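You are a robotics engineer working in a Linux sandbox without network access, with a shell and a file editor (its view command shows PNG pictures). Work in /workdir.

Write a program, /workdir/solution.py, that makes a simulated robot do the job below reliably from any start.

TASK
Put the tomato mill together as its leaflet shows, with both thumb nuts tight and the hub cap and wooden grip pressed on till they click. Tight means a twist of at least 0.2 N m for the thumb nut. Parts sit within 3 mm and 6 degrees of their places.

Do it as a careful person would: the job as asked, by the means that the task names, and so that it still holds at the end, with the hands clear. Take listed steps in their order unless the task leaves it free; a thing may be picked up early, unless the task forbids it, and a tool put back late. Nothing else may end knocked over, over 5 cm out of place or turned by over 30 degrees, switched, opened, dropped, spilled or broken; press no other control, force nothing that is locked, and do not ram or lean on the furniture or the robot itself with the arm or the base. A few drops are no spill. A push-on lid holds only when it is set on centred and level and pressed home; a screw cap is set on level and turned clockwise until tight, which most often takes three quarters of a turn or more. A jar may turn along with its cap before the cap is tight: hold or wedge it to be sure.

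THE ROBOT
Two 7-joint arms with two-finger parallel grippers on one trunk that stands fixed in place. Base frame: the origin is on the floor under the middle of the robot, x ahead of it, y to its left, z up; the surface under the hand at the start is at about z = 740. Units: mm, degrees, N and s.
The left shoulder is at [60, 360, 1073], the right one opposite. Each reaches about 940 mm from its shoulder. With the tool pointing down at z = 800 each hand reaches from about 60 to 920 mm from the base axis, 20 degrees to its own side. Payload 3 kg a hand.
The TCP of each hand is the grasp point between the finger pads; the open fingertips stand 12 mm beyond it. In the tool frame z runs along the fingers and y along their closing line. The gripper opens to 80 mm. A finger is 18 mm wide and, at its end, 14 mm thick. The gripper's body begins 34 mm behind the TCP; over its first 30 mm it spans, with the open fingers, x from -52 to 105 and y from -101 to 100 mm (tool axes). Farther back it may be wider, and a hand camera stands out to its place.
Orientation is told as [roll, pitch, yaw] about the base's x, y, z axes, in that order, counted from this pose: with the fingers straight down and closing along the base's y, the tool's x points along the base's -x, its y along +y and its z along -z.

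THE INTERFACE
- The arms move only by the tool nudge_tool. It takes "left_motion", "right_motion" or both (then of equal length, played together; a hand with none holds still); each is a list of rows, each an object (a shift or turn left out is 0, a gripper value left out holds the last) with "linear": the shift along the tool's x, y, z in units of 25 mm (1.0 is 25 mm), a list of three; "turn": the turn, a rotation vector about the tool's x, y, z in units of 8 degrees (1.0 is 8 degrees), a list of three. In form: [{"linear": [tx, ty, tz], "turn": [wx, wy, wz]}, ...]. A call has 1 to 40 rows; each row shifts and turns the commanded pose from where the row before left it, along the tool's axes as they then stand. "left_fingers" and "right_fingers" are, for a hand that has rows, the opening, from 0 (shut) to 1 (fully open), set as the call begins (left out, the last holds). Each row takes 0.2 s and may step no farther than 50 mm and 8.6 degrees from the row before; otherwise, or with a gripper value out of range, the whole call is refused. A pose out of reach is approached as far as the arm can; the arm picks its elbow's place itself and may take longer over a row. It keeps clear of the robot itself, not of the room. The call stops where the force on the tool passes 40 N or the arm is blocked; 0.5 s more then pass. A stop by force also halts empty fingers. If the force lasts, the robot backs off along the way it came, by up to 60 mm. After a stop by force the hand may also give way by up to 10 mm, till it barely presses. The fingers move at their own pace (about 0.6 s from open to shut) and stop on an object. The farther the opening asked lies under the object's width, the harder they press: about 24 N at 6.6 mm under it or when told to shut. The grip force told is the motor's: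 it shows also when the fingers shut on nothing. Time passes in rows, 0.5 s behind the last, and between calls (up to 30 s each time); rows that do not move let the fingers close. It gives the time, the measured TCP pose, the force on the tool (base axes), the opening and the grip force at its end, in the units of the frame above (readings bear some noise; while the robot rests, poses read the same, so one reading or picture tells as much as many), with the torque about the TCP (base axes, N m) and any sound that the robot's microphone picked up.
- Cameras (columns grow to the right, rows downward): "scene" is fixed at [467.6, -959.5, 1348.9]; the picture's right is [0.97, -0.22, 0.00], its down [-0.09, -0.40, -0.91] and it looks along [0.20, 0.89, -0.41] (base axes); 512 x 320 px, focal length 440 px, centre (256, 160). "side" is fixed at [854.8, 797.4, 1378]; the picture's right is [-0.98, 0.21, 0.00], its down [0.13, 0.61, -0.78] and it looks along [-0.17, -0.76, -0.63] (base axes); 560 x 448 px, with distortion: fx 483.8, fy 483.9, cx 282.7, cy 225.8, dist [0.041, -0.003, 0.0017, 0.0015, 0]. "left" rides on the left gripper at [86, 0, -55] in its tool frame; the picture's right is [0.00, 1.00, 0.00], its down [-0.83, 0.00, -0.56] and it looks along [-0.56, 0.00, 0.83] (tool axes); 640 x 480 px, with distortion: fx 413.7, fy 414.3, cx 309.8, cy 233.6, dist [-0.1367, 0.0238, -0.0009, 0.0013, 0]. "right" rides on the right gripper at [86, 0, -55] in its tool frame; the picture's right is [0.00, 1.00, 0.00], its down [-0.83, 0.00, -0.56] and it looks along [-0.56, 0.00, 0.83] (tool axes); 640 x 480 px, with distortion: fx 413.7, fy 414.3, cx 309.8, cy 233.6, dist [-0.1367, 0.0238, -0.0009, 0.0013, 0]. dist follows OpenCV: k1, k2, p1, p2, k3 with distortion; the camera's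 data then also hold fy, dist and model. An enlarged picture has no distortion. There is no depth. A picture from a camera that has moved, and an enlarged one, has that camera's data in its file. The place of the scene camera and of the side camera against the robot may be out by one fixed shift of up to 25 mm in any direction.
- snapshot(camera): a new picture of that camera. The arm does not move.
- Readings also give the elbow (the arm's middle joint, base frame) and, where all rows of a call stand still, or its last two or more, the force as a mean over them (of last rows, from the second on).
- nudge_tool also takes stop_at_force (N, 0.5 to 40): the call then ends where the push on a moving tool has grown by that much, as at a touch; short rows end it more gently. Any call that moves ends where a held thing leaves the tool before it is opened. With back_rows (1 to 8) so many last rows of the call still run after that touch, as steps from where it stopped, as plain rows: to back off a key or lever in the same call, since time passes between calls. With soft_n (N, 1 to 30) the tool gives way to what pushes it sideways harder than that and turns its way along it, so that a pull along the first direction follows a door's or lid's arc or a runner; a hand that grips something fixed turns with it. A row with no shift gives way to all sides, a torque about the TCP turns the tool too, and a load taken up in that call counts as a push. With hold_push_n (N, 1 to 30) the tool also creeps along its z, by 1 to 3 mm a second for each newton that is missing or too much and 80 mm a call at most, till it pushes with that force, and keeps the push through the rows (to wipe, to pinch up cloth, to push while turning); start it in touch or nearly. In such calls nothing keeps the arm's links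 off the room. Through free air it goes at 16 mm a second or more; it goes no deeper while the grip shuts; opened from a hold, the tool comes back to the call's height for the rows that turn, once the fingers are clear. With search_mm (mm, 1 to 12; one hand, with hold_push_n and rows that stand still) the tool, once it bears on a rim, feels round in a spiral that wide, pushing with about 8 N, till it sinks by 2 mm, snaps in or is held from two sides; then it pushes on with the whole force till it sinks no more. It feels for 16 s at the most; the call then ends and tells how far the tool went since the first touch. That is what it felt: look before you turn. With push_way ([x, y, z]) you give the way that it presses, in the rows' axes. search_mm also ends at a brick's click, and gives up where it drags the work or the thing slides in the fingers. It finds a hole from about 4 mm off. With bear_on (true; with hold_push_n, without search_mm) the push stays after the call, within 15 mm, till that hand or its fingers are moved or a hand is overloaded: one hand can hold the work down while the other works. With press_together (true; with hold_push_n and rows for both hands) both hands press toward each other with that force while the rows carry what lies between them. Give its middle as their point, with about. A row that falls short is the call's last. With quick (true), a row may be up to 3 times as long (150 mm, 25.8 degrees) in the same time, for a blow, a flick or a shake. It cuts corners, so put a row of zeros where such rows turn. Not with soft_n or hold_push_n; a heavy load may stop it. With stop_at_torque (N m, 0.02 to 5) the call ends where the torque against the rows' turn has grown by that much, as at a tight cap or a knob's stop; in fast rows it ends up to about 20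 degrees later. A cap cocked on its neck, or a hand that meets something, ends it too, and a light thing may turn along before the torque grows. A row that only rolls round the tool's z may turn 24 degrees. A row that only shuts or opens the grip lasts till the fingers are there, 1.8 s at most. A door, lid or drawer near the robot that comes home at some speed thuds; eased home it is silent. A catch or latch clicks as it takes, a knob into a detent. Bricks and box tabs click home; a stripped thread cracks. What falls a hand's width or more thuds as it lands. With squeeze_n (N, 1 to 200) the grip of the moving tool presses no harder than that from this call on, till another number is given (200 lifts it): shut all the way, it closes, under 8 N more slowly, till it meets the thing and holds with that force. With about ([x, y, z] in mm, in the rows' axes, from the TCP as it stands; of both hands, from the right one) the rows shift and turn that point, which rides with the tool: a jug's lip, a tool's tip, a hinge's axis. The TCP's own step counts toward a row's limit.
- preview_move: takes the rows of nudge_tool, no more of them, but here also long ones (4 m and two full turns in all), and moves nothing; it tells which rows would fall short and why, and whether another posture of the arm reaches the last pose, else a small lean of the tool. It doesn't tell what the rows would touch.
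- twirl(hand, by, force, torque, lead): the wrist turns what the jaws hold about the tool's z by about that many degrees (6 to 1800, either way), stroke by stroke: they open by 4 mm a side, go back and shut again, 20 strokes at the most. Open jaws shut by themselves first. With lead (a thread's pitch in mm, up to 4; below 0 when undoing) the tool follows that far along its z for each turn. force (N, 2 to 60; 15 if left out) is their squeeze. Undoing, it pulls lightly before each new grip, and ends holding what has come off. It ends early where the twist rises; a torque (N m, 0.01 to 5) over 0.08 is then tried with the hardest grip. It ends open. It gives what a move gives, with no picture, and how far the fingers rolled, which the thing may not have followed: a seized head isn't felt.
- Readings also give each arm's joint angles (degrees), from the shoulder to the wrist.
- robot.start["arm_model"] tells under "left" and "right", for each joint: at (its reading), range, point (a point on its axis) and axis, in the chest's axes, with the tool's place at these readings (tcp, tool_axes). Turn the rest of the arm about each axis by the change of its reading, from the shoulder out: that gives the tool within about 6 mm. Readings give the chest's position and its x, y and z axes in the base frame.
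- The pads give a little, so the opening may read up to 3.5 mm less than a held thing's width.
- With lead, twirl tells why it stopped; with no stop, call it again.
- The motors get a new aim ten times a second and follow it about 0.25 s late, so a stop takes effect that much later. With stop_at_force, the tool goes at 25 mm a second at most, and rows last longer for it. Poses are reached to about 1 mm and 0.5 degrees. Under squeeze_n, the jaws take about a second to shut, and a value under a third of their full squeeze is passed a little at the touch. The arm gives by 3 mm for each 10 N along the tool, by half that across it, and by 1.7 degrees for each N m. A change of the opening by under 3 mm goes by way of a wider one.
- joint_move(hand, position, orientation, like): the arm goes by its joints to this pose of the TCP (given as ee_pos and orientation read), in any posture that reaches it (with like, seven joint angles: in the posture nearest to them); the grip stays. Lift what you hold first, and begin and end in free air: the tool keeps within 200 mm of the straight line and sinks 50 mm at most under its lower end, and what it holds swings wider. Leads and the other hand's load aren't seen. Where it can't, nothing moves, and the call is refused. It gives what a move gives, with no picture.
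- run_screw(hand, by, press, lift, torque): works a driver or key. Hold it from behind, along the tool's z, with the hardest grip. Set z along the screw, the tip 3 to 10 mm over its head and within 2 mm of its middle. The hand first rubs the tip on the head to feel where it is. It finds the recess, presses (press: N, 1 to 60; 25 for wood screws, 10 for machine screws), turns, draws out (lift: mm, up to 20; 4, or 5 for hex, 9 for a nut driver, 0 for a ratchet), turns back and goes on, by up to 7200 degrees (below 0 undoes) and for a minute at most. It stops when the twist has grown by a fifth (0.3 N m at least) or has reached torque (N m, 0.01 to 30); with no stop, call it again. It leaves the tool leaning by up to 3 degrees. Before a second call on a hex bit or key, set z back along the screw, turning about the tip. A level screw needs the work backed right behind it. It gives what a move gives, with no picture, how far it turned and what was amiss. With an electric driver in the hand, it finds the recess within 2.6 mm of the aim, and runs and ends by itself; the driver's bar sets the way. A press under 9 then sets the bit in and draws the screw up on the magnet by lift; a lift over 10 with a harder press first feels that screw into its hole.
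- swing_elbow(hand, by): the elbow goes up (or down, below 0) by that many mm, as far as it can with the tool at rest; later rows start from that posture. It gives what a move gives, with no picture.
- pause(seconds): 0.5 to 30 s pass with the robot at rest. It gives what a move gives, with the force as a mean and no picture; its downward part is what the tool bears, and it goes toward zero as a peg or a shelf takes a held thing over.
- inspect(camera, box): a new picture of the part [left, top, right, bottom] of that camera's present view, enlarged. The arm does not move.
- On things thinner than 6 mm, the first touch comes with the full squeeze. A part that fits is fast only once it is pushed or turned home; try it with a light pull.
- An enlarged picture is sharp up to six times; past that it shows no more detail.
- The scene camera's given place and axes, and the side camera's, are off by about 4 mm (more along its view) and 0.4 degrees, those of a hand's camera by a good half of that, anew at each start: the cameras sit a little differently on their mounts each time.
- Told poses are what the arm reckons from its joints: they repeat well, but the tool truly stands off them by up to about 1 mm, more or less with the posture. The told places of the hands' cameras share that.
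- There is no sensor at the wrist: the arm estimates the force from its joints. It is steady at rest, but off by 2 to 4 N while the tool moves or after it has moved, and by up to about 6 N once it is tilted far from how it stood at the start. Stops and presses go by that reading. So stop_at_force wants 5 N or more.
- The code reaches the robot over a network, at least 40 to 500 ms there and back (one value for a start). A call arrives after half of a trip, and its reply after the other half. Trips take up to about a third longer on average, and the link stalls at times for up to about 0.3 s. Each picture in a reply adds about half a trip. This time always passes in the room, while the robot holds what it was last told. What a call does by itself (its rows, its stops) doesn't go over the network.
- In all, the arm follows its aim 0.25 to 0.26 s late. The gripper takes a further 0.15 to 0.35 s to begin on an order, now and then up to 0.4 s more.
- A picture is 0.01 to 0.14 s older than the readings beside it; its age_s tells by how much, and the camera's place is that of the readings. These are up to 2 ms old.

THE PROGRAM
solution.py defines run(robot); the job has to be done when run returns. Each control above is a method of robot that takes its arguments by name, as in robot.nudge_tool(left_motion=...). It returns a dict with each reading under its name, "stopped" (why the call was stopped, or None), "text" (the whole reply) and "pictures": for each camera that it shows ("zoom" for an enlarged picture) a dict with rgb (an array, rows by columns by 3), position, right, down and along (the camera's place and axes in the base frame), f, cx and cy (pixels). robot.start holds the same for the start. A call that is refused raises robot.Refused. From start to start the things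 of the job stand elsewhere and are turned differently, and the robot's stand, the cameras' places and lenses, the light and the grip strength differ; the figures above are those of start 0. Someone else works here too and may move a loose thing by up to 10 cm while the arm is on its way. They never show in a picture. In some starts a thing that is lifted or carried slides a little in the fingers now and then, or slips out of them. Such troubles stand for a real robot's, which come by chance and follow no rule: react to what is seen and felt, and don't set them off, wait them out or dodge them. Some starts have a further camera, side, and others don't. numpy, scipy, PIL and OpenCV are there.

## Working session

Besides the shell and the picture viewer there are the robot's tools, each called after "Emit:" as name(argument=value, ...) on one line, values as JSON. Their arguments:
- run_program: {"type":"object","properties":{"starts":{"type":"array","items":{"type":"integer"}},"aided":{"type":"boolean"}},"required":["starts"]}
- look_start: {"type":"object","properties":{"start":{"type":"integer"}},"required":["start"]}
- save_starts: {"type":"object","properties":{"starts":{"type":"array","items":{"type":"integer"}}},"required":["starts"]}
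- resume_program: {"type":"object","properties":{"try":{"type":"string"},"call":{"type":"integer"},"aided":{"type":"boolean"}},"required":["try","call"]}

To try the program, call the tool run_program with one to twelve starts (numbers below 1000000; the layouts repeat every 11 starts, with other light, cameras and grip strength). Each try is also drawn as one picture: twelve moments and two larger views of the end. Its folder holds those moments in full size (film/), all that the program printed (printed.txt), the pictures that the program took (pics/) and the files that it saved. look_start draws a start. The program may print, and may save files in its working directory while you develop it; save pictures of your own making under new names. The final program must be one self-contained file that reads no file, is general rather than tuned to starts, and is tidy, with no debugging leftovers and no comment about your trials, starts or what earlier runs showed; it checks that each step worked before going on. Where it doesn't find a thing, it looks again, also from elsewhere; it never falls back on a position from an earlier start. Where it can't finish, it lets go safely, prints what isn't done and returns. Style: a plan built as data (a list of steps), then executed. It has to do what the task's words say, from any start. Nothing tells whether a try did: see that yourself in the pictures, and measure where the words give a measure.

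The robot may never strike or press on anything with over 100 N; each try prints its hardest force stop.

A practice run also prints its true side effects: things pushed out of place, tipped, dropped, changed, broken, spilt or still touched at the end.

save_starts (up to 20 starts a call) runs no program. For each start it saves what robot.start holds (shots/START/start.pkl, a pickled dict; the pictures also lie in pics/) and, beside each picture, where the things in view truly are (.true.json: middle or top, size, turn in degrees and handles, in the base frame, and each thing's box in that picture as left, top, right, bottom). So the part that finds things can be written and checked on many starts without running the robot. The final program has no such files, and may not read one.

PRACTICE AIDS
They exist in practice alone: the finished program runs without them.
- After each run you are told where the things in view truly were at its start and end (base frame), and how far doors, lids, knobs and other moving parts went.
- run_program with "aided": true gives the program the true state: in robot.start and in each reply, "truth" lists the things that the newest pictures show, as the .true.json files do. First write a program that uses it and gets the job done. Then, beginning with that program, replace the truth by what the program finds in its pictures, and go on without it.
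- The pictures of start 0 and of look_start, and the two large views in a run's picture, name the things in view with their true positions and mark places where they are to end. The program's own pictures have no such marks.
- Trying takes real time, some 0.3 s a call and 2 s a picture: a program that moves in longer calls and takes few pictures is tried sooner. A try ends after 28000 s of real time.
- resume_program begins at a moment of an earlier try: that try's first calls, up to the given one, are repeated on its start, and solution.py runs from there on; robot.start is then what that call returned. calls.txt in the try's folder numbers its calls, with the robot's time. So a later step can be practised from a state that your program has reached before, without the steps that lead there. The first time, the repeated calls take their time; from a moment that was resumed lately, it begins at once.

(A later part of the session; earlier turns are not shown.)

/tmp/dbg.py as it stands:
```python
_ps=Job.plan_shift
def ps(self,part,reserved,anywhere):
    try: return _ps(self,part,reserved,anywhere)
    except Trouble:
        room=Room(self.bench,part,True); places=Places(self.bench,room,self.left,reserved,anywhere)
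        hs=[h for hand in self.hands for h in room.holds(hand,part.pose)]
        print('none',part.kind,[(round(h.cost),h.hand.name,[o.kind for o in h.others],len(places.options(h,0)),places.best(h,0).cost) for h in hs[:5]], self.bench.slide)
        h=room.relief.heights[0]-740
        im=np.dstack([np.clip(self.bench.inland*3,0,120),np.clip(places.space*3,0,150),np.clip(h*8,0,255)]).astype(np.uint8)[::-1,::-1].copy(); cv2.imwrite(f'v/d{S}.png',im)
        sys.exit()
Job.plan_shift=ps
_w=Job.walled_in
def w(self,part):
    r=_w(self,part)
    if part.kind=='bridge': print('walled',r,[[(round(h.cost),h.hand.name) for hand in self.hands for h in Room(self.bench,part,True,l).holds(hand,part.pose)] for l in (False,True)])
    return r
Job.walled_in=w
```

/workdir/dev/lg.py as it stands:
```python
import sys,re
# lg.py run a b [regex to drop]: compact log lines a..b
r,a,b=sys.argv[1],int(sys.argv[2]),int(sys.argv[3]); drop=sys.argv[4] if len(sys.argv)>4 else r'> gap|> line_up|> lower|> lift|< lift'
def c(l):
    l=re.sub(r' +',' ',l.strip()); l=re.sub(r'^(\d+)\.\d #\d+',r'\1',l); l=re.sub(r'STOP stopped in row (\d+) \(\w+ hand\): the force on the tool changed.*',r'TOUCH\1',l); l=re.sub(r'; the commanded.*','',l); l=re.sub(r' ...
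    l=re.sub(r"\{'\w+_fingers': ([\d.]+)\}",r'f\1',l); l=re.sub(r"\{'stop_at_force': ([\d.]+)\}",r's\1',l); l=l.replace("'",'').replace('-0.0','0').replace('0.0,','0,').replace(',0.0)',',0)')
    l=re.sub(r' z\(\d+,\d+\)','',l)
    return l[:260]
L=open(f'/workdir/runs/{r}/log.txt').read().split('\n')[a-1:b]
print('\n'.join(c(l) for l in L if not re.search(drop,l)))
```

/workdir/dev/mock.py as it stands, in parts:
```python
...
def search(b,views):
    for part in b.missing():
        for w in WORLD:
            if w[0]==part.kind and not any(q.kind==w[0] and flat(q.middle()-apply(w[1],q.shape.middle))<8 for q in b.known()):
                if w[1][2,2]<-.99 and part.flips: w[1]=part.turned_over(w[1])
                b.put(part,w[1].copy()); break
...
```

View /workdir/runs/020_start11/film.png

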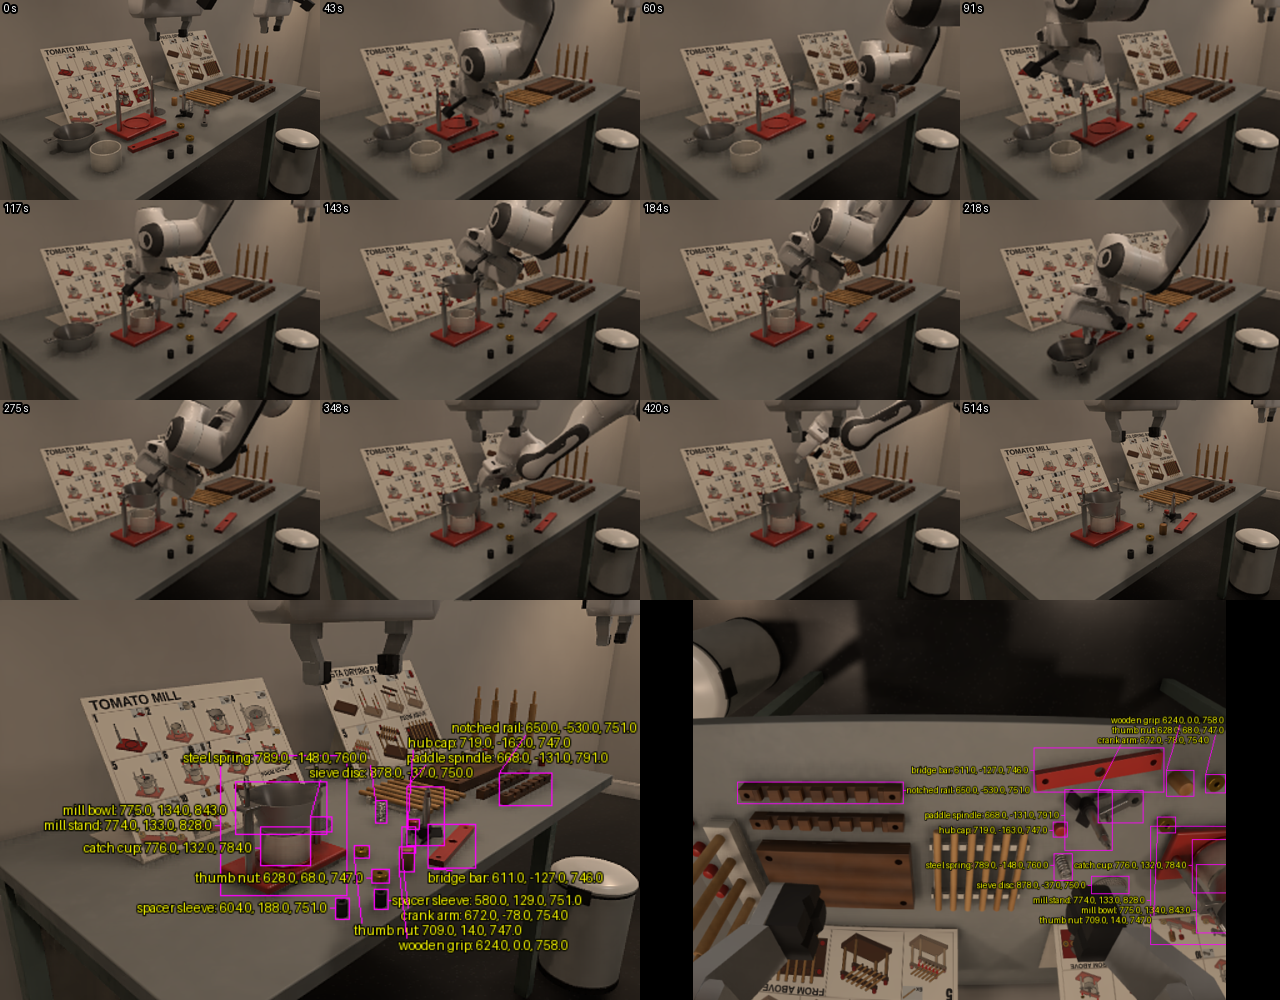

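```bash
cd /workdir; python3 dev/lg.py 020_start11 353 432 '> gap|< gap|> line_up|> lower|> lift|< lift|views_of|recheck|line_up|see_held' | cut -c1-170; ls runs/020_start11/film
```

```text
291 > carry_out sieve
291 > bring_on sieve
291 > pick spindle right
312 . l 2 (712.1,114.1,954.9) (24.3,1.1,-75.7) F (0.1,-0.8,-0.5) w 17.9
316 . l 14 f1.0 (460.1,339.1,1102.7) (0,-0.3,0) F (-0.9,0.2,1.0) w 80.0
318 . r 7 f0.35 (770.7,-81.0,955.1) (-0.2,0.2,52.2) F (-0.4,0.3,1.5) w 27.6
320 . r 3 (770.8,-80.9,859.1) (-0.2,0.1,52.3) F (-0.7,-0.9,-0.1) w 27.6
320 fit214 refit look_close spindle [r51] e0.59 c0.96 s0.89 d (-0.1,0,0) (0,0,-1.2) mid (769.3,-84.9,791.0) y36.1 t0.0 TRUE (768,-77,791) y-83.0 t0
322 . r 3 (770.8,-80.7,840.6) (-0.2,0.1,51.4) F (-0.1,0.5,1.4) w 27.6
323 . r 2 s9 (770.9,-81.0,831.8) (0.3,0,50.8) F (0.4,-0.2,1.5) w 27.6
324 . r 4 s9 (771.3,-81.0,814.1) (0.3,0,50.8) F (-0.7,0,0.6) w 27.6
326 . r 3 f0.0 (771.3,-81.0,814.0) (0.3,0,50.8) F (0,-0.2,1.2) w 13.5
327 . r 4 s14 (770.7,-81.4,827.9) (0.3,0.1,50.8) F (-0.3,0.8,-0.5) w 13.5
327 > set_down right
330 . r 8 (670.7,-128.4,856.6) (-0.1,-0.1,92.0) F (0.2,0.3,-0.3) w 13.5
331 . r 2 (671.5,-129.5,826.4) (0,-0.1,92.4) F (0.9,0.2,1.1) w 13.5
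333 . r 9 s6 (671.7,-128.8,813.7) (0,-0.1,92.4) F (0.2,-0.3,-0.4) w 13.5 TOUCH9
334 . r 1 s20 (671.0,-129.6,814.4) (0,-0.1,92.4) F (-0.3,0.2,-0.3) w 13.5
334 > let_go right
335 . r 2 f0.35 (671.0,-129.6,814.6) (0,-0.1,92.4) F (-1.0,0.5,0.5) w 28.5
337 . r 5 (671.2,-129.9,859.1) (0,-0.1,92.4) F (0.2,-1.5,-0.2) w 28.5
337 > pick grip right
342 . r 3 (671.5,-129.5,954.6) (0,-0.1,92.4) F (-0.2,0.4,0.6) w 28.5
346 . r 14 f0.47 (863.6,-146.8,954.8) (0.2,26.0,165.1) F (-0.7,0.7,1.0) w 37.4
348 . r 4 (864.9,-147.2,817.1) (0.1,26.2,164.9) F (-0.1,0.6,0.9) w 37.4
348 fit222 refit look_close grip [r54] e0.65 c0.65 s0.88 d (0.9,0.6,-0.2) (0,0,0) mid (876.4,-149.7,757.8) y0.0 t0.0 TRUE (876,-149,758) y-91.0 t0
349 . r 3 (865.0,-146.5,797.0) (0.1,26.1,164.9) F (0.2,1.0,1.1) w 37.4
350 . r 2 s9 (865.4,-146.6,789.7) (-0.2,25.7,165.3) F (0.1,0.4,0.4) w 37.4
352 . r 4 s9 (872.6,-148.4,773.5) (-0.2,25.7,165.2) F (0.3,1.4,1.6) w 37.4
353 . r 3 f0.0 (872.6,-148.3,773.4) (-0.2,25.7,165.3) F (0.1,0.7,1.6) w 23.4
355 . r 4 s14 (872.5,-148.6,786.4) (-0.2,25.7,165.3) F (-0.6,0.5,0.8) w 23.4
355 > set_down right
359 . r 18 (620.8,0,792.9) (-0.2,25.7,165.3) F (1.0,0.9,1.4) w 23.4
360 . r 1 (620.9,0.2,789.9) (0.1,26.1,164.9) F (-0.5,0.4,1.4) w 23.4
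363 . r 10 s6 (621.1,1.0,773.3) (0.1,26.1,164.9) F (-0.3,0,1.9) w 23.4 TOUCH10
364 . r 1 s20 (621.2,1.1,773.3) (0.1,26.1,164.9) F (-0.6,0,1.5) w 23.4
364 > let_go right
365 . r 2 f0.47 (620.9,1.4,773.3) (-0.1,25.8,164.9) F (-0.8,0.6,0.6) w 38.4
367 . r 5 (613.3,2.4,816.6) (-0.1,25.8,164.9) F (0,-0.3,0.8) w 38.4
367 > pick sieve right
375 . r 4 (613.0,2.4,955.0) (-0.1,25.9,165.1) F (0.2,1.5,0.2) w 38.4
377 . r 10 f0.31 (864.0,-45.2,955.5) (-0.3,37.8,-150.0) F (0.1,0.8,0.3) w 25.3
379 . r 4 (864.0,-44.1,805.1) (0.1,38.3,-149.9) F (0.5,0.2,1.7) w 25.3
379 fit228 refit look_close sieve [r57] e0.91 c0.91 s0.92 d (0.1,-0.8,0.5) (0,0,0) mid (877.7,-37.2,751.0) y0 t0.0 TRUE (878,-37,750) y-85.0 t0
381 . r 3 (863.7,-45.4,785.4) (0,38.3,-150.0) F (1.3,-0.4,1.8) w 25.3
382 . r 2 s9 (864.2,-45.2,778.0) (0.2,38.0,-149.9) F (0.5,0.5,1.0) w 25.3
383 . r 4 s9 (875.9,-37.1,778.7) (0.4,38.8,-149.6) F (0.8,-0.4,1.3) w 25.3 STOP r4 the arm was blocked (hand on something outside)
384 . r 2 (866.9,-42.7,794.4) (0.5,38.9,-149.6) F (0.9,0.4,2.9) w 25.3
384 TROUBLE the right hand didnt get where it was sent (out of reach)
386 . r 4 (866.3,-43.3,955.7) (0.4,38.9,-149.7) F (0.1,0.7,1.2) w 25.3
393 . r 33 f1.0 (460.1,-340.4,1103.0) (0.2,-0.1,-0.1) F (0.3,0.3,0.3) w 80.0
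393 > survey sieve
395 . l 6 f1.0 (639.8,299.5,1039.4) (0.1,8.0,-0.1) F (-1.0,-2.0,-1.2) w 80.0
397 . l 6 f1.0 (638.6,129.9,1040.8) (0.2,7.8,0) F (-0.9,0,0.2) w 80.0
400 . l 8 f1.0 (460.3,339.6,1102.5) (-0.3,-0.1,0) F (-0.4,-1.7,-0.1) w 80.0
402 . r 10 f1.0 (639.9,-19.6,1039.9) (-0.4,8.0,-0.2) F (-1.0,-1.5,0.5) w 80.0
404 . r 6 f1.0 (639.8,-188.9,1039.5) (0.2,8.2,0.1) F (-0.2,0.4,1.0) w 80.0
404 > bring_on sieve
404 > pick sieve right
420 . r 33 f0.31 (864.5,-45.8,954.6) (-0.1,38.1,-150.2) F (-0.3,-0.4,1.9) w 25.1
422 . r 4 (864.1,-45.7,805.0) (-0.1,38.1,-150.2) F (0.4,0.2,1.6) w 25.1
422 fit243 refit look_close sieve [r63] e0.92 c0.91 s0.94 d (-0.2,0.2,0.6) (0,0,0) mid (877.4,-37.0,751.1) y0 t0.0 TRUE (878,-37,750) y-85.0 t0
423 . r 3 (863.9,-45.5,785.9) (-0.1,38.1,-150.2) F (0.2,0.3,1.6) w 25.1
424 . r 2 s9 (866.2,-44.7,787.2) (0.1,38.7,-150.2) F (1.3,0.3,1.2) w 25.1
425 . r 4 s9 (871.1,-42.8,789.7) (0.1,39.3,-150.2) F (2.1,-0.2,1.2) w 25.1 STOP r3 the arm was blocked (forearm on something outside)
426 . r 2 (861.0,-49.3,801.3) (0.2,39.1,-150.2) F (1.0,-0.4,1.5) w 25.1
426 TROUBLE the fingers met something on their way to the sieve
00_0s.png
01_43s.png
02_60s.png
03_91s.png
04_117s.png
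05_143s.png
06_184s.png
07_218s.png
08_275s.png
09_348s.png
10_420s.png
11_514s.png
```

View /workdir/runs/020_start2/film/11_last.png

```text
The path /workdir/runs/020_start2/film/11_last.png does not exist. Please provide a valid path.
```

```bash
cd /workdir; ls runs/020_start2/film; python3 dev/lg.py 020_start2 1 75 '> gap|< gap|> line_up|> lower|> lift|< lift|views_of|line_up|see_held| \. ' | cut -c1-200
```

```text
00_0s.png
01_11s.png
02_34s.png
03_49s.png
04_61s.png
05_66s.png
06_79s.png
07_85s.png
08_97s.png
09_111s.png
10_120s.png
11_131s.png
0 > carry_out stand
1 > survey stand
13 search: missing []
13 > pick bridge left
40 fit5 refit recheck grip [l5] e0.82 c0.57 s0.86 d (-0.3,-2.9,0) (0,0,0) mid (874.8,-174.1,758.0) y0 t0.0 TRUE (872,-173,758) y-89.0 t0
40 fit10 refit recheck cap [l5] e0.92 c0.42 s0.90 d (0.4,-3.0,0.1) (0,0,0) mid (687.5,-120.5,747.1) y0 t0.0 TRUE (686,-118,747) y-97.0 t0
42 fit13 refit look_close bridge [l6] e0.18 c0.05 s0.93 d (1.6,1.8,0) (0,0,0.7) mid (687.2,116.6,746.0) y90.8 t0.0 TRUE (729,102,746) y-89.0 t0
42 TROUBLE the bridge cant be seen where last found
42 > survey stand
60 fit24 refit recheck cap [l7, l8, r9, r10] e0.54 c0.45 s0.90 d (-0.7,2.5,0.1) (0,0,0) mid (686.8,-118.0,747.1) y0 t0.0 TRUE (686,-118,747) y-97.0 t0
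60 sightings27 bridge (731,104,746) t0 m1.03 sc1.03 q0.68 | (752,107,746) t0 m0.58 sc0.67 q0.29 | (752,99,746) t0 m0.55 sc0.65 q0.26 TRUE (729,102,746) y-89.0 t0
60 > seek_on_table bridge
66 > take_lookout left
72 < take_lookout (1.0)
72 fit28 refit turned_best bridge [l11] e0.85 c0.68 s0.97 d (-0.7,-0.9,-0.1) (0,0,0.4) mid (730.3,102.6,745.9) y91.9 t0.0 TRUE (729,102,746) y-89.0 t0
72 > survey stand
87 fit33 refit recheck sieve [l12, l13, r14, r15] e0.55 c0.87 s0.92 d (3.1,-1.9,0) (0,0,0) mid (893.6,-61.7,750.5) y0.0 t0.0 TRUE (890,-61,750) y-65.0 t0
87 fit40 refit recheck cap [l12, l13, r14, r15] e0.51 c0.42 s0.90 d (-0.5,3.2,-0.2) (0,0,0) mid (687.0,-117.3,746.8) y0.0 t0.0 TRUE (686,-118,747) y-97.0 t0
87 fit42 refit recheck stand [l12, l13, r14, r15] e0.45 c0.78 s0.97 d (2.8,-1.5,-0.1) (0,0,0.2) mid (816.2,108.0,827.9) y-91.2 t0.0 TRUE (812,108,828) y-92.0 t0
91 > survey stand
106 fit47 refit recheck sieve [l16, l17, r18, r19] e0.61 c0.87 s0.92 d (-2.5,1.3,-0.1) (0,0,0) mid (891.1,-60.3,750.4) y0.0 t0.0 TRUE (890,-61,750) y-65.0 t0
106 fit56 refit recheck stand [l16, l17, r18, r19] e0.56 c0.78 s0.97 d (-2.4,1.0,-0.3) (0,0,-0.1) mid (813.8,109.0,827.7) y-91.3 t0.0 TRUE (812,108,828) y-92.0 t0
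110 > survey stand
126 fit61 refit recheck sieve [l20, l21, r22, r23] e0.58 c0.88 s0.92 d (-2.2,1.5,-0.1) (0,0,0) mid (891.4,-60.1,750.4) y0.0 t0.0 TRUE (890,-61,750) y-65.0 t0
126 fit70 refit recheck stand [l20, l21, r22, r23] e0.53 c0.78 s0.97 d (-2.3,1.0,-0.1) (0,0,-0.4) mid (813.9,109.0,827.9) y-91.6 t0.0 TRUE (812,108,828) y-92.0 t0
```

```bash
cd /workdir; python3 dev/lg.py 020_start12 58 72 '> gap|< gap|> line_up|> lower|> lift|< lift|recheck' | cut -c1-200; echo; python3 dev/lg.py 020_start12 104 127 '> gap|< gap|> line_up|> lower|> lift|< lift|recheck' | cut -c1-200; echo;  python3 dev/lg.py 020_start12 200 305 '> gap|> line_up|> lower|> lift|< lift|recheck|views_of|see_held' | cut -c1-180
```

```text
95 . l 5 (774.2,124.3,781.7) (-0.2,-0.1,84.3) F (-0.1,-0.5,-1.5) w 22.0
98 . l 9 s6 (774.4,124.4,770.1) (-0.2,-0.1,84.3) F (1.2,0.6,-1.8) w 22.0 TOUCH9
99 . l 1 s20 (774.4,124.3,770.2) (-0.2,-0.1,84.3) F (1.1,0.7,-1.7) w 22.0
100 . l 3 f0.0 (774.1,124.3,771.0) (-0.2,-0.1,84.3) F (1.1,0.7,-1.4) w 4.2
104 . l 16 s25 (725.3,129.7,775.1) (-0.9,0,84.5) F (0.2,-0.5,-1.2) w 0.0 STOP r15 the held thing left the tool
105 . l 4 s25 (713.0,130.6,770.7) (-0.2,0,84.5) F (0.2,-0.1,-0.3) w 0.0
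107 . l 2 f0.28 (708.8,131.3,770.6) (0.3,-0.1,84.5) F (-13.8,1.9,4.0) w 18.5
108 . l 4 (713.4,131.1,830.6) (-0.1,0,84.5) F (-0.5,0.4,-0.7) w 22.0
110 . l 4 (713.2,130.9,955.0) (-0.2,0,84.4) F (-1.0,-0.6,-1.6) w 22.0
110 fit35 refit drag stand [l13] e0.19 c0.74 s0.90 d (1.3,-3.7,0) (0,0,-2.5) mid (755.0,123.2,828.0) y-84.9 t0.0 TRUE (779,125,828) y-84.0 t0
110 fit36 refit drag stand [l13] e0.18 c0.74 s0.90 d (1.6,-3.9,-0.1) (0,0,1.3) mid (755.3,123.0,827.9) y-85.1 t0.0 TRUE (779,125,828) y-84.0 t0
110 fit37 refit drag stand [l13] e0.18 c0.72 s0.90 d (4.1,-1.4,0) (0,0,-0.1) mid (757.8,125.5,828.0) y-78.5 t0.0 TRUE (779,125,828) y-84.0 t0
110 TROUBLE the stand cant be seen where it was slid to
110 > survey stand
114 . l 13 f1.0 (640.1,299.9,1039.8) (-0.1,8.0,-0.1) F (0.5,0.6,-0.5) w 79.8

161 . l 4 s9 (722.9,331.7,790.0) (0,0.1,-89.9) F (-0.9,0.6,0.5) w 16.8
163 . l 3 f0.0 (722.8,331.7,789.5) (0,0.1,-89.9) F (-1.0,0.5,0.3) w 3.1
164 . l 4 s14 (722.5,331.4,804.3) (0.1,0.1,-89.9) F (-0.8,0,-2.3) w 3.1
164 fit73 see_held cup [l23] e0.69 c0.16 s0.59 d (0.5,-0.8,0.7) (-0.6,0.3,0) mid (683.6,330.8,780.9) y0.1 t0.6 TRUE (685,332,781) y-66.0 t0
169 . l 16 (803.8,133.0,980.6) (0.4,0.4,-84.3) F (-0.7,1.1,-1.8) w 3.1
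172 . l 13 (803.3,131.3,823.7) (0.4,0.4,-84.3) F (-0.2,1.3,-3.0) w 3.1
172 fit88 see_held cup [l24] e0.64 c0.17 s0.59 d (0.2,-0.1,-0.1) (-0.1,-0.2,0) mid (764.9,127.0,799.9) y5.7 t0.4 TRUE (765,128,800) y-60.0 t1
172 fit89 see_held cup [l24] e0.65 c0.17 s0.59 d (0,-0.2,4.6) (0,-0.2,0) mid (764.7,126.8,799.7) y5.7 t0.4 TRUE (765,128,800) y-60.0 t1
172 fit103 views_of stand [l24] e0.55 c0.58 s0.21 d (0.6,-0.8,0) (0,0,0.2) mid (765.6,126.6,828.0) y-84.2 t0.0 TRUE (766,128,828) y-84.0 t0
172 fit104 views_of stand~ [l24] e0.62 c0.58 s0.13 d (0,-0.1,-0.2) (0,0,0) mid (765.7,126.5,827.8) y-84.2 t0.0 TRUE (766,128,828) y-84.0 t0
172 fit105 line_up cup [l24] e0.65 c0.17 s0.59 d (0,0,0.2) (0,0,0) mid (764.8,127.0,800.1) y5.7 t0.5 TRUE (765,128,800) y-60.0 t1
174 . l 2 (804.1,130.3,818.3) (0.2,0.8,-84.4) F (-0.4,0.3,-2.7) w 3.1
175 . l 2 (804.0,130.2,815.2) (0.2,0.8,-84.3) F (0.5,0.4,-2.3) w 3.1
177 . l 6 s6 (804.3,131.1,807.6) (-0.1,0.4,-83.8) F (0.8,0.6,1.6) w 3.1
177 < lower (1.0)
177 fit106 see_held cup [l25] e0.66 c0.09 s0.59 d (0,0.1,0.2) (0,0.1,0) mid (765.8,126.6,784.4) y6.2 t0.5 TRUE (766,127,784) y-60.0 t0
177 TROUBLE the cup cant be made out between the fingers

241 . l 3 (729.3,113.2,954.8) (-0.3,0.7,-69.4) F (-1.3,0.2,-1.7) w 16.8
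243 . l 7 f0.23 (774.1,319.7,955.2) (23.9,-0.1,-72.9) F (-0.1,-1.1,-0.7) w 17.8
245 . l 3 (774.4,320.6,828.5) (23.8,0,-72.7) F (0.4,0.4,-0.4) w 17.8
245 fit168 refit look_close bowl [l37] e0.65 c0.87 s0.90 d (-0.1,-0.1,0) (0,0,-0.3) mid (838.1,339.7,765.0) y91.9 t0.0 TRUE (839,340,765) y-89.0 t0
246 . l 3 (773.9,319.9,811.1) (23.9,0,-72.7) F (-0.3,0.3,-1.3) w 17.8
247 . l 2 s9 (773.8,319.7,801.8) (23.8,0,-73.2) F (-0.3,0.6,-1.2) w 17.8
249 . l 4 s9 (781.0,322.0,785.7) (23.8,0,-73.2) F (-0.7,0.5,-0.7) w 17.8
250 . l 3 f0.0 (781.2,322.0,786.2) (24.1,0.2,-73.3) F (1.1,1.1,0.6) w 3.1
252 . l 4 s14 (781.1,322.2,799.6) (23.8,0.2,-73.2) F (-0.8,1.4,-2.4) w 3.1
256 . l 16 (710.2,104.3,976.2) (24.7,1.0,-70.1) F (0,0.4,-0.3) w 2.4
258 . l 4 (710.6,105.0,929.8) (24.8,0.5,-69.5) F (0.2,-0.2,-1.7) w 2.4
258 > watch bowl bowl
258 > take_lookout right
262 . r 15 f1.0 (685.7,-93.5,1016.2) (0.1,-39.9,70.7) F (-0.8,-0.8,1.0) w 80.1
263 . r 1 (686.6,-93.4,1016.8) (0.2,-39.8,70.7) F (-1.8,-2.0,0.4) w 80.1
263 < take_lookout (1.0)
263 fit179 line_up bowl [l39, r40] e0.57 c0.88 s0.74 d (0.1,0,0.5) (0,0.1,0) mid (765.6,127.0,908.9) y95.2 t1.0 TRUE (766,127,908) y-81.0 t1
263 fit180 line_up bowl~ [l39, r40] e0.70 c0.88 s0.64 d (-0.2,0.1,-0.2) (0.2,-0.1,4.1) mid (765.3,127.0,908.7) y99.3 t0.9 TRUE (766,127,908) y-81.0 t1
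263 < gap (66.9,6.2)
265 . l 2 (710.1,108.7,924.7) (24.4,1.3,-73.2) F (-0.3,-0.2,-2.4) w 2.4
266 . l 2 (710.1,108.7,921.1) (24.3,1.3,-73.1) F (-0.4,0.2,-1.9) w 2.4
268 . l 9 s6 (709.5,108.7,905.1) (24.3,1.3,-73.1) F (-0.6,0.6,-2.3) w 2.4
268 < lower (1.0)
268 fit188 line_up bowl [l41, r42] e0.65 c0.88 s0.78 d (0.4,-0.1,0.6) (0,0,0.1) mid (765.7,127.3,883.7) y91.5 t0.2 TRUE (766,128,883) y-85.0 t0
268 fit189 line_up bowl~ [l41, r42] e0.73 c0.90 s0.65 d (-0.2,-0.2,-0.3) (0.2,-0.2,3.7) mid (765.5,127.0,883.5) y95.2 t0.1 TRUE (766,128,883) y-85.0 t0
268 < gap (40.6,1.2)
270 . l 2 s12 (709.5,109.1,908.5) (24.3,1.3,-73.1) F (-0.5,0.9,-2.6) w 2.4
271 . l 1 (709.9,108.2,907.8) (24.1,1.3,-72.6) F (-0.1,1.3,-2.9) w 2.4
276 . l 23 s6 (709.9,109.3,864.9) (24.4,1.2,-72.6) F (-0.6,-0.5,1.8) w 2.4
276 < lower (1.0)
276 fit197 line_up bowl [l43, r44] e0.50 c0.82 s0.77 d (-0.8,-0.2,-1.3) (0,0,-0.1) mid (765.0,128.3,842.2) y91.4 t0.4 TRUE (766,128,843) y-85.0 t0
276 fit198 line_up bowl~ [l43, r44] e0.66 c0.90 s0.48 d (0,0.1,0.2) (-0.1,-0.1,5.2) mid (765.0,128.4,842.4) y96.6 t0.4 TRUE (766,128,843) y-85.0 t0
276 < gap (-0.1,2.9)
278 . l 4 s12 (709.3,109.3,869.6) (24.1,1.3,-72.6) F (0.2,-1.1,-2.1) w 2.4
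279 . l 1 (710.3,109.1,868.5) (24.3,1.6,-72.8) F (-2.8,-1.6,-2.1) w 2.4
281 . l 3 s6 (710.3,109.1,866.2) (24.2,1.4,-73.0) F (-3.3,-1.6,-1.2) w 2.4 TOUCH3
281 < lower (1.0)
281 fit206 line_up bowl [l45, r46] e0.51 c0.81 s0.77 d (0.5,-0.2,0.5) (0.3,-0.2,0.3) mid (766.5,128.2,844.9) y91.4 t0.8 TRUE (766,129,844) y-84.0 t1
281 fit207 line_up bowl~ [l45, r46] e0.68 c0.89 s0.49 d (-0.2,-0.1,-0.3) (0.1,-0.2,4.3) mid (766.2,128.0,844.5) y95.7 t1.0 TRUE (766,129,844) y-84.0 t1
281 < gap (3.1,0.9)
288 . l 30 s12 (711.6,108.5,924.7) (24.1,1.4,-73.5) F (-1.7,0.2,-3.2) w 2.4
289 . l 1 (710.1,108.8,925.0) (23.5,0.7,-73.5) F (-1.6,0.4,-3.3) w 2.4
292 . l 10 s6 (709.9,109.2,905.1) (23.8,0.5,-73.4) F (-0.6,0,-3.1) w 2.4
292 < lower (1.0)
292 fit215 line_up bowl [l47, r48] e0.63 c0.87 s0.74 d (0.2,0.2,1.1) (0,0.1,-0.2) mid (765.7,128.7,883.9) y90.1 t1.2 TRUE (766,128,883) y-84.0 t1
292 fit216 line_up bowl~ [l47, r48] e0.65 c0.88 s0.64 d (-0.3,0.1,-0.2) (0.2,-0.4,5.8) mid (765.3,128.8,883.6) y95.9 t1.2 TRUE (766,128,883) y-84.0 t1
292 < gap (42.4,1.8)
294 . l 2 s12 (710.1,109.3,909.1) (23.8,0.5,-73.4) F (-1.0,0.6,-3.7) w 2.4
295 . l 1 (709.1,108.2,910.3) (24.3,-0.7,-73.4) F (-1.0,0.8,-3.2) w 2.4
300 . l 25 s6 (710.2,107.9,864.2) (24.9,-0.8,-73.3) F (-0.9,1.4,2.8) w 2.4
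300 < lower (1.0)
300 fit224 line_up bowl [l49, r50] e0.46 c0.80 s0.74 d (-1.1,-0.4,-1.2) (0,0,-0.5) mid (765.2,126.7,842.4) y89.6 t1.1 TRUE (767,127,843) y-84.0 t1
300 fit225 line_up bowl~ [l49, r50] e0.44 c0.71 s0.45 d (-0.3,0.2,-0.1) (-0.7,-0.2,4.2) mid (764.8,127.1,842.3) y93.9 t1.4 TRUE (767,127,843) y-84.0 t1
300 < gap (0.9,4.3)
300 TROUBLE the bowl doesnt go home
```

```bash
cd /workdir; python3 dev/lg.py 020_start11 120 240 '> gap|> line_up|> lower|> lift|< lift|recheck|views_of|see_held|take_look|watch' | cut -c1-165 | tail -52; cat src/d_search.py | sed -n 30,96p
```

```text
140 . r 1 (653.3,-65.6,1015.8) (0,-39.9,58.7) F (0.8,-0.7,1.8) w 80.0
140 fit76 line_up bowl [l21, r22] e0.66 c0.90 s0.81 d (0.3,-0.4,0) (-0.1,0,-0.6) mid (777.1,132.1,904.4) y-90.4 t1.9 TRUE (777,133,904) y-85.0 t2
140 fit77 line_up bowl~ [l21, r22] e0.78 c0.97 s0.58 d (-0.1,0.2,-0.2) (0.2,-0.1,5.5) mid (776.9,132.3,904.1) y-85.0 t1.7 TRUE (777,133,904) y-85.0 t2
140 < gap (63.0,8.2)
142 . l 2 (715.3,115.9,929.0) (24.9,1.7,-75.6) F (0.4,-0.4,-2.5) w 2.5
143 . l 2 (715.7,116.2,925.7) (25.1,1.9,-76.0) F (-0.3,0,-2.6) w 2.5
146 . l 9 s6 (715.3,115.9,909.6) (24.9,1.9,-75.6) F (0.6,-0.3,-3.0) w 2.5
146 < lower (1.0)
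146 fit85 line_up bowl [l23, r24] e0.68 c0.91 s0.80 d (0,-0.5,-0.3) (-0.1,0,-0.6) mid (773.9,131.6,883.6) y-93.6 t0.2 TRUE (774,133,883) y-88.0 t0
146 fit86 line_up bowl~ [l23, r24] e0.73 c0.96 s0.68 d (-0.1,-0.1,-0.1) (0.1,-0.1,5.9) mid (773.7,131.4,883.4) y-87.7 t0.2 TRUE (774,133,883) y-88.0 t0
146 < gap (40.6,1.5)
148 . l 2 s12 (715.4,115.9,912.5) (24.9,1.9,-75.5) F (1.1,0.6,-2.9) w 2.5
148 . l 1 (715.9,116.6,913.0) (25.1,2.1,-76.0) F (0.4,0.2,-2.1) w 2.5
151 . l 24 s6 (716.0,116.5,897.2) (25.1,2.2,-76.3) F (-0.1,1.1,-1.8) w 2.5 TOUCH11
155 . l 17 (715.5,116.4,896.1) (25.1,1.5,-75.9) F (-0.7,0.3,-1.0) w 2.5
159 . l 15 s6 (715.8,115.7,869.4) (25.3,1.1,-75.9) F (-1.6,0.3,2.0) w 2.5
159 < lower (1.0)
159 fit94 line_up bowl [l25, r26] e0.54 c0.80 s0.77 d (-0.4,0.7,-1.0) (-1.1,0,0) mid (773.7,131.5,844.2) y-92.6 t1.2 TRUE (775,133,844) y-87.0 t1
159 fit95 line_up bowl~ [l25, r26] e0.69 c0.96 s0.49 d (0.1,0.2,0.6) (-0.5,0,5.9) mid (773.9,131.8,844.7) y-86.7 t1.0 TRUE (775,133,844) y-87.0 t1
159 < gap (2.8,3.8)
161 . l 4 s12 (715.8,116.0,875.3) (25.1,1.6,-75.9) F (-0.3,-0.4,-3.6) w 2.5
162 . l 1 (716.1,117.1,874.5) (24.4,1.4,-76.9) F (-3.1,-0.4,-2.6) w 2.5
164 . l 5 s6 (715.9,116.8,870.5) (24.5,1.2,-77.0) F (-2.5,-0.6,-0.7) w 2.5 TOUCH5
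164 < lower (1.0)
164 fit103 line_up bowl [l27, r28] e0.44 c0.81 s0.78 d (0.9,1.4,-1.1) (-0.4,0.6,0.9) mid (775.8,134.0,843.7) y-93.8 t0.8 TRUE (775,133,844) y-88.0 t1
164 fit104 line_up bowl~ [l27, r28] e0.40 c0.81 s0.51 d (0.1,0.1,-0.1) (0.2,0,1.0) mid (775.9,134.0,843.6) y-92.7 t0.9 TRUE (775,133,844) y-88.0 t1
164 < gap (1.5,9.0)
171 . l 30 s12 (717.5,116.7,929.0) (24.3,1.2,-77.5) F (-1.0,-0.3,-1.9) w 2.5
172 . l 2 (716.3,109.6,929.9) (25.1,0.7,-72.9) F (-0.4,-0.8,-1.8) w 2.5
174 . l 10 s6 (716.5,109.4,922.2) (25.5,0.4,-72.4) F (-0.2,-0.8,-0.2) w 2.5 TOUCH7
178 . l 17 (716.3,109.0,921.2) (25.8,0.6,-72.5) F (0.3,-2.6,2.8) w 2.5
180 . l 6 s6 (716.6,108.9,915.7) (26.5,0.2,-72.3) F (-0.3,-0.6,7.8) w 2.9
184 . l 17 (715.8,109.0,917.3) (26.4,0.7,-72.3) F (-0.2,-0.7,5.1) w 2.7
185 . l 2 s6 (716.1,109.0,915.8) (26.6,0.3,-72.4) F (0,0.2,8.1) w 2.9
189 . l 17 (716.3,108.5,917.7) (26.1,0.7,-72.2) F (-2.3,-1.6,5.6) w 2.7
189 < lower (0.0)
189 fit124 line_up bowl [l29, r30] e0.35 c0.91 s0.77 d (0.1,0.2,1.2) (-0.1,-0.1,-0.1) mid (774.6,123.4,898.0) y-92.2 t5.4 TRUE (776,129,897) y-84.0 t6
189 fit125 line_up bowl~ [l29, r30] e0.49 c0.86 s0.72 d (0.1,0.1,0.8) (-0.2,0.1,0.1) mid (774.7,123.3,897.5) y-92.0 t5.3 TRUE (776,129,897) y-84.0 t6
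189 < gap (61.2,13.3)
192 . l 7 s12 (716.8,109.9,926.0) (25.1,0.6,-72.2) F (-1.4,-0.1,-2.8) w 2.5
193 . l 2 (719.1,111.7,927.4) (24.2,5.2,-68.6) F (-0.7,-2.4,0) w 2.5
195 . l 11 s6 (718.5,112.5,923.0) (24.5,5.4,-68.3) F (-3.9,0.2,1.1) w 2.5 TOUCH5
199 . l 17 (719.1,112.0,922.6) (24.2,5.8,-69.2) F (1.0,-2.7,2.4) w 2.5
200 . l 8 s6 (719.2,111.7,921.6) (24.8,5.8,-68.7) F (-0.3,-1.4,3.7) w 2.5 TOUCH5
204 . l 17 (719.4,111.2,921.3) (24.5,5.8,-68.8) F (1.8,-1.9,5.2) w 2.5
206 . l 7 s6 (719.0,111.3,920.9) (25.1,6.0,-68.7) F (0.7,-0.1,3.8) w 2.5 TOUCH5
206 < lower (0.0)
206 fit133 line_up bowl [l31, r32] e0.67 c0.94 s0.77 d (0.4,-0.2,0) (0,-0.1,-0.3) mid (776.7,132.3,898.2) y-89.1 t2.2 TRUE (777,133,897) y-83.0 t2
206 fit134 line_up bowl~ [l31, r32] e0.78 c0.95 s0.71 d (-0.1,-0.1,-0.4) (-0.3,0.1,5.6) mid (776.7,132.2,897.8) y-83.5 t2.1 TRUE (777,133,897) y-83.0 t2
206 < gap (57.1,8.6)
206 TROUBLE the bowl doesnt go home
210 . r 14 f1.0 (459.4,-340.2,1104.1) (-0.2,-0.2,-0.1) F (0.1,0.2,2.0) w 80.0
                warps.append((view, spots, cv2.erode(shown, None).astype(np.float32)))
            self.cache["warps", z] = [w for w in warps if w[2].any()]
        return self.cache["warps", z]

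    def layer(self, what, z):
        """A tone's match, or a part of the edges' structure tensor, averaged over the views."""
        z = 3 * round(z / 3)
        if (what, z) not in self.cache:
            names = (what,) if what in TONES and what != "wire" else ("straight", "slant", "wire")
            totals, count = np.zeros((len(names), *self.shape), np.float32), 1e-3
            for view, spots, shown in self.warps(z):
                colours = view.sample(spots)
                if len(names) == 1:
                    totals += shown * view.tone(colours, what)
                else:
                    gx, gy = (cv2.Sobel(np.log(colours + 25), -1, i, 1 - i, scale=1 / 8) for i in (0, 1))
                    xx, xy, yy = dots(gx, gx), dots(gx, gy), dots(gy, gy)
                    grey = np.exp(-(np.log((colours[..., 0] + 6) / (colours[..., 2] + 6) * view.grey[2] / view.grey[0]) / 0.25) ** 2)
                    totals += np.array([xx - yy, 2 * xy, (xx + yy) * grey]) * (shown / (xx + yy + 0.003))
                count = count + shown
            self.cache.update({(name, z): total / count for name, total in zip(names, totals)})
        return self.cache[what, z]

    def add(self, score, what, point, factor):
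        """Add to each cell's score what the layer shows at this offset from it."""
        (i, j), (n, m) = np.round(point[:2] / self.cell).astype(int), self.shape
        part = self.layer(what, point[2])[max(i, 0):max(n + min(i, 0), 0), max(j, 0):max(m + min(j, 0), 0)]
        score[max(-i, 0):max(-i, 0) + len(part), max(-j, 0):max(-j, 0) + part.shape[1]] += part * float(factor)

    def cover(self, points):
        """The cells within the points' hull, seen from above."""
        cells = np.round((points[:, :2] - self.low) / self.cell - 0.5).astype(np.int32)
        return cv2.fillConvexPoly(np.zeros(self.shape, np.uint8), cv2.convexHull(cells[:, ::-1].copy()), 1) > 0

    def guesses(self, shape, rest, period, doubt, count):
        """The likeliest poses of a shape that lies as in rest, turned by up to period; doubt lowers a cell's score."""
        rest = nudged(rest, -apply(rest, shape.middle) * (1, 1, 0))
        eye = apply(inverse(rest), (0.1, 0.2, 1e4))
        points, ways = shape.outline(eye)
        keep = ~shape.hides(points, eye) & (np.abs(ways @ rest[2, :3]) < 0.8) & (points @ rest[2, :3] < 60)
        keep = np.flatnonzero(keep)[::keep.sum() // 60 + 1]
        points, ways = apply(rest, points[keep]), np.angle((ways[keep] @ rest[:3, :3].T) @ (1, 1j, 0))
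        skin = np.flatnonzero(shape.skin @ rest[2, :3] < 60)
        skin = skin[::len(skin) // 25 + 1]
        best, angles = np.full(self.shape, -1, np.float32), np.zeros(self.shape)
        step = np.degrees(2 * self.cell / np.linalg.norm(points[:, :2], axis=1).max())
        for angle in np.linspace(0, period, int(period / step) + 1, endpoint=False):
            T = pose((0, 0, -TABLE), (0, 0, angle))
            score = np.zeros(self.shape, np.float32)
            for point, twice in zip(apply(T, points), 2 * (ways + np.radians(angle))):
                self.add(score, "straight", point, -np.cos(twice) / len(points))
                self.add(score, "slant", point, -np.sin(twice) / len(points))
            for point, tone in zip(apply(T @ rest, shape.skin[skin]), shape.tones[skin]):
                self.add(score, tone, point, 0.5 / len(skin))
            angles[score > best] = angle
            best = np.maximum(best, score)
        best -= doubt
        tops = np.argwhere((best == ndimage.maximum_filter(best, int(14 / self.cell))) & (best > 0.25))
        tops = tops[np.argsort(-best[tuple(tops.T)])[:count]]
        return [(float(best[i, j]), pose((*self.places((i, j)), 0), (0, 0, angles[i, j])) @ rest) for i, j in tops]


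def table_grey(view):
    """The table's colour in a view of it."""
    points = np.array([(x, y, TABLE) for x in range(560, 900, 12) for y in range(-300, 420, 12)])
    spots = view.project(points)
    return np.median(view.sample(spots[view.within(spots)]), 0)
```

```bash
cd /workdir; for f in runs/01[0-9]_*/log.txt runs/020_*/log.txt; do python3 - "$f" <<'E'
import sys,re
L=open(sys.argv[1]).read().split('\n'); name=sys.argv[1].split('/')[1]
out=[]
for i,l in enumerate(L):
    m=re.search(r'TROUBLE the (\w+) slipped',l)
    if m:
        k=m[1]; p=re.search(r'\(([-\d.,]+)\)',L[i-1]); nxt=next((re.search(r'TRUE.*',x)[0] for x in L[i:] if 'TRUE' in x and re.search(r'\b'+k+r'\b',x)),'?')
        out.append(f"  {l.split()[0]} {k} at {p[1] if p else ''} -> {nxt}")
n=sum('> pick' in l for l in L)
if out or n>3: print(name,'picks',n); print('\n'.join(out)) if out else 0
E
done
```

```text
017_start4 picks 9
018_start1 picks 19
018_start2 picks 18
018_start3 picks 20
  176.8 bowl at 770.0,307.7,919.6 -> TRUE (816,308,765) y-111.0 t0 z(740,790)
  768.7 bridge at 590.8,-16.8,767.3 -> TRUE (590,-17,746) y-91.0 t0 z(740,752)
018_start4 picks 15
  147.5 cup at 633.2,259.6,805.0 -> TRUE (668,270,766) y-94.0 t0 z(740,792)
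018_start5 picks 15
  383.3 sieve at 691.1,-69.0,776.6 -> TRUE (698,-71,750) y-101.0 t0 z(740,761)
  834.7 bridge at 640.5,263.1,768.1 -> ?
018_start6 picks 13
  591.4 spring at 741.8,10.1,952.0 -> TRUE (695,-35,751) y-81.0 t90 z(737,764)
018_start7 picks 14
018_start8 picks 14
020_start10 picks 19
020_start11 picks 9
020_start12 picks 25
  417.1 grip at 629.8,-38.4,803.1 -> TRUE (682,-87,758) y-142.0 t0 z(740,776)
020_start4 picks 20
020_start9 picks 19
```

```bash
cd /workdir; for f in runs/01[5-9]_*/log.txt runs/020_*/log.txt; do python3 - "$f" <<'E'
import sys,re
L=open(sys.argv[1]).read().split('\n'); name=sys.argv[1].split('/')[1]
for i,l in enumerate(L):
    m=re.search(r"TROUBLE the (\w+).* can't be seen where last",l)
    if m:
        k=m[1]; prev=[x for x in L[max(0,i-14):i] if re.search(r'(recheck|look_close) +'+k,x)]
        nxt=next((re.search(r'TRUE \S+',x)[0] for x in L[i:] if 'TRUE' in x and re.search(r'\b'+k+r'\b',x)),'?')
        pk=next((x.split('pick')[1] for x in L[:i][::-1] if '> pick' in x),'')
        print(name,l.split()[0],k,'while picking',pk,re.search(r'mid \S+',prev[-1])[0] if prev else '',nxt)
E
done
```

```text
018_start1 165.4 bowl while picking  bowl left mid (841.6,339.5,765.1) TRUE (839,340,765)
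018_start1 436.4 spindle while picking  spindle left mid (735.9,310.4,791.0) TRUE (790,355,791)
018_start3 118.5 cup while picking  cup left mid (657.1,287.4,766.3) TRUE (613,224,766)
018_start3 894.7 mill while picking  nut left  ?
018_start4 48.2 bridge while picking  bridge left mid (696.7,93.7,746.0) TRUE (709,26,746)
018_start4 847.4 mill while picking  spring left  ?
018_start4 915.5 mill while picking  spring left  ?
018_start5 151.2 bowl while picking  bowl left mid (881.0,343.6,765.1) TRUE (933,273,765)
018_start5 780.8 mill while picking  bridge left  ?
018_start6 78.6 spring while picking  bridge left mid (568.6,445.1,750.0) TRUE (801,-148,760)
018_start6 627.7 spring while picking  spring left mid (567.0,443.7,750.1) TRUE (695,-35,751)
018_start7 869.6 mill while picking  nut left  ?
020_start12 1232.6 grip while picking  cap left mid (681.2,-88.6,758.0) TRUE (702,-99,758)
020_start2 42.7 bridge while picking  bridge left mid (687.2,116.6,746.0) TRUE (729,102,746)
020_start4 342.1 spindle while picking  spindle left mid (642.7,116.1,791.0) TRUE (666,112,791)
```

```bash
cd /workdir; cp -r src /tmp/src_020; cat dev/ed.py; sed -n 1,58p src/a_shapes.py; cat dev/mk.sh; wc -l dev/mock.py
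```

```text
def sub(path,a,b,n=1):
    path='/workdir/src/'+path; s=open(path).read(); assert s.count(a)==n or (n==0 and a in s),(path,a,s.count(a))
    open(path,'w').write(s.replace(a,b))
def between(path,a,b,new):
    path='/workdir/src/'+path; s=open(path).read(); i=s.index(a); j=s.index(b,i+1) if b else len(s)
    open(path,'w').write(s[:i]+new+s[j:])
"""Put the tomato mill together.

The left hand builds the mill with its fingers pointing down. The right hand fetches what lies
beyond the left one's reach and watches each fit from the side. Parts are found by matching solid
models of them to the hand cameras' pictures. Units are mm, degrees and N; poses are 4 x 4 matrices.
"""
import functools
import itertools
from collections import namedtuple

import cv2
import numpy as np
from scipy import ndimage
from scipy.spatial import cKDTree
from scipy.spatial.transform import Rotation

# ---------------------------------------------------------------- poses

X, Y, Z = np.eye(3)


def pose(at=(0, 0, 0), turn=(0, 0, 0)):
    """A pose from a place and a rotation vector in degrees."""
    T = np.eye(4)
    T[:3, :3] = cv2.Rodrigues(np.radians(np.asarray(turn, float)))[0]
    T[:3, 3] = at
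    return T


def inverse(T):
    out = np.eye(4)
    out[:3, :3] = T[:3, :3].T
    out[:3, 3] = -T[:3, 3] @ T[:3, :3]
    return out


def apply(T, points):
    return np.asarray(points, float) @ T[:3, :3].T + T[:3, 3]


def nudged(T, shift=(0, 0, 0), turn=(0, 0, 0)):
    """T shifted along the base axes and turned about its own origin."""
    out = pose(turn=turn) @ T
    out[:3, 3] = T[:3, 3] + shift
    return out


def turn_of(R):
    return np.degrees(Rotation.from_matrix(R[:3, :3]).as_rotvec())


def slid_to(T, other):
    """T moved toward the other pose as far as a level slide and a turn about the vertical go."""
    return nudged(T, (other - T)[:3, 3] * (1, 1, 0), turn_of(other @ inverse(T)) * Z)


def heading(v):
    return float(np.degrees(np.arctan2(v[1], v[0])))
export OMP_NUM_THREADS=1 OPENBLAS_NUM_THREADS=1
cd /workdir; opt=$1; shift
echo "$@" | tr ' ' '\n' | xargs -P2 -I{} sh -c "timeout 500 python3 dev/mock.py {} v $opt > mk/{}.txt 2>&1"
for i in "$@"; do echo "== $i: moves $(grep -c set_down mk/$i.txt): $(grep -B1 set_down mk/$i.txt | grep pick | sed "s/.*\['\(.*\)', '\(.\).*'\].*/\1-\2/" | tr '\n' ' ')"; grep -v '^ *[0-9]' mk/$i.txt | uniq | cut -c1-150 | grep -v 'put together' | head -14; done
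155 dev/mock.py
```

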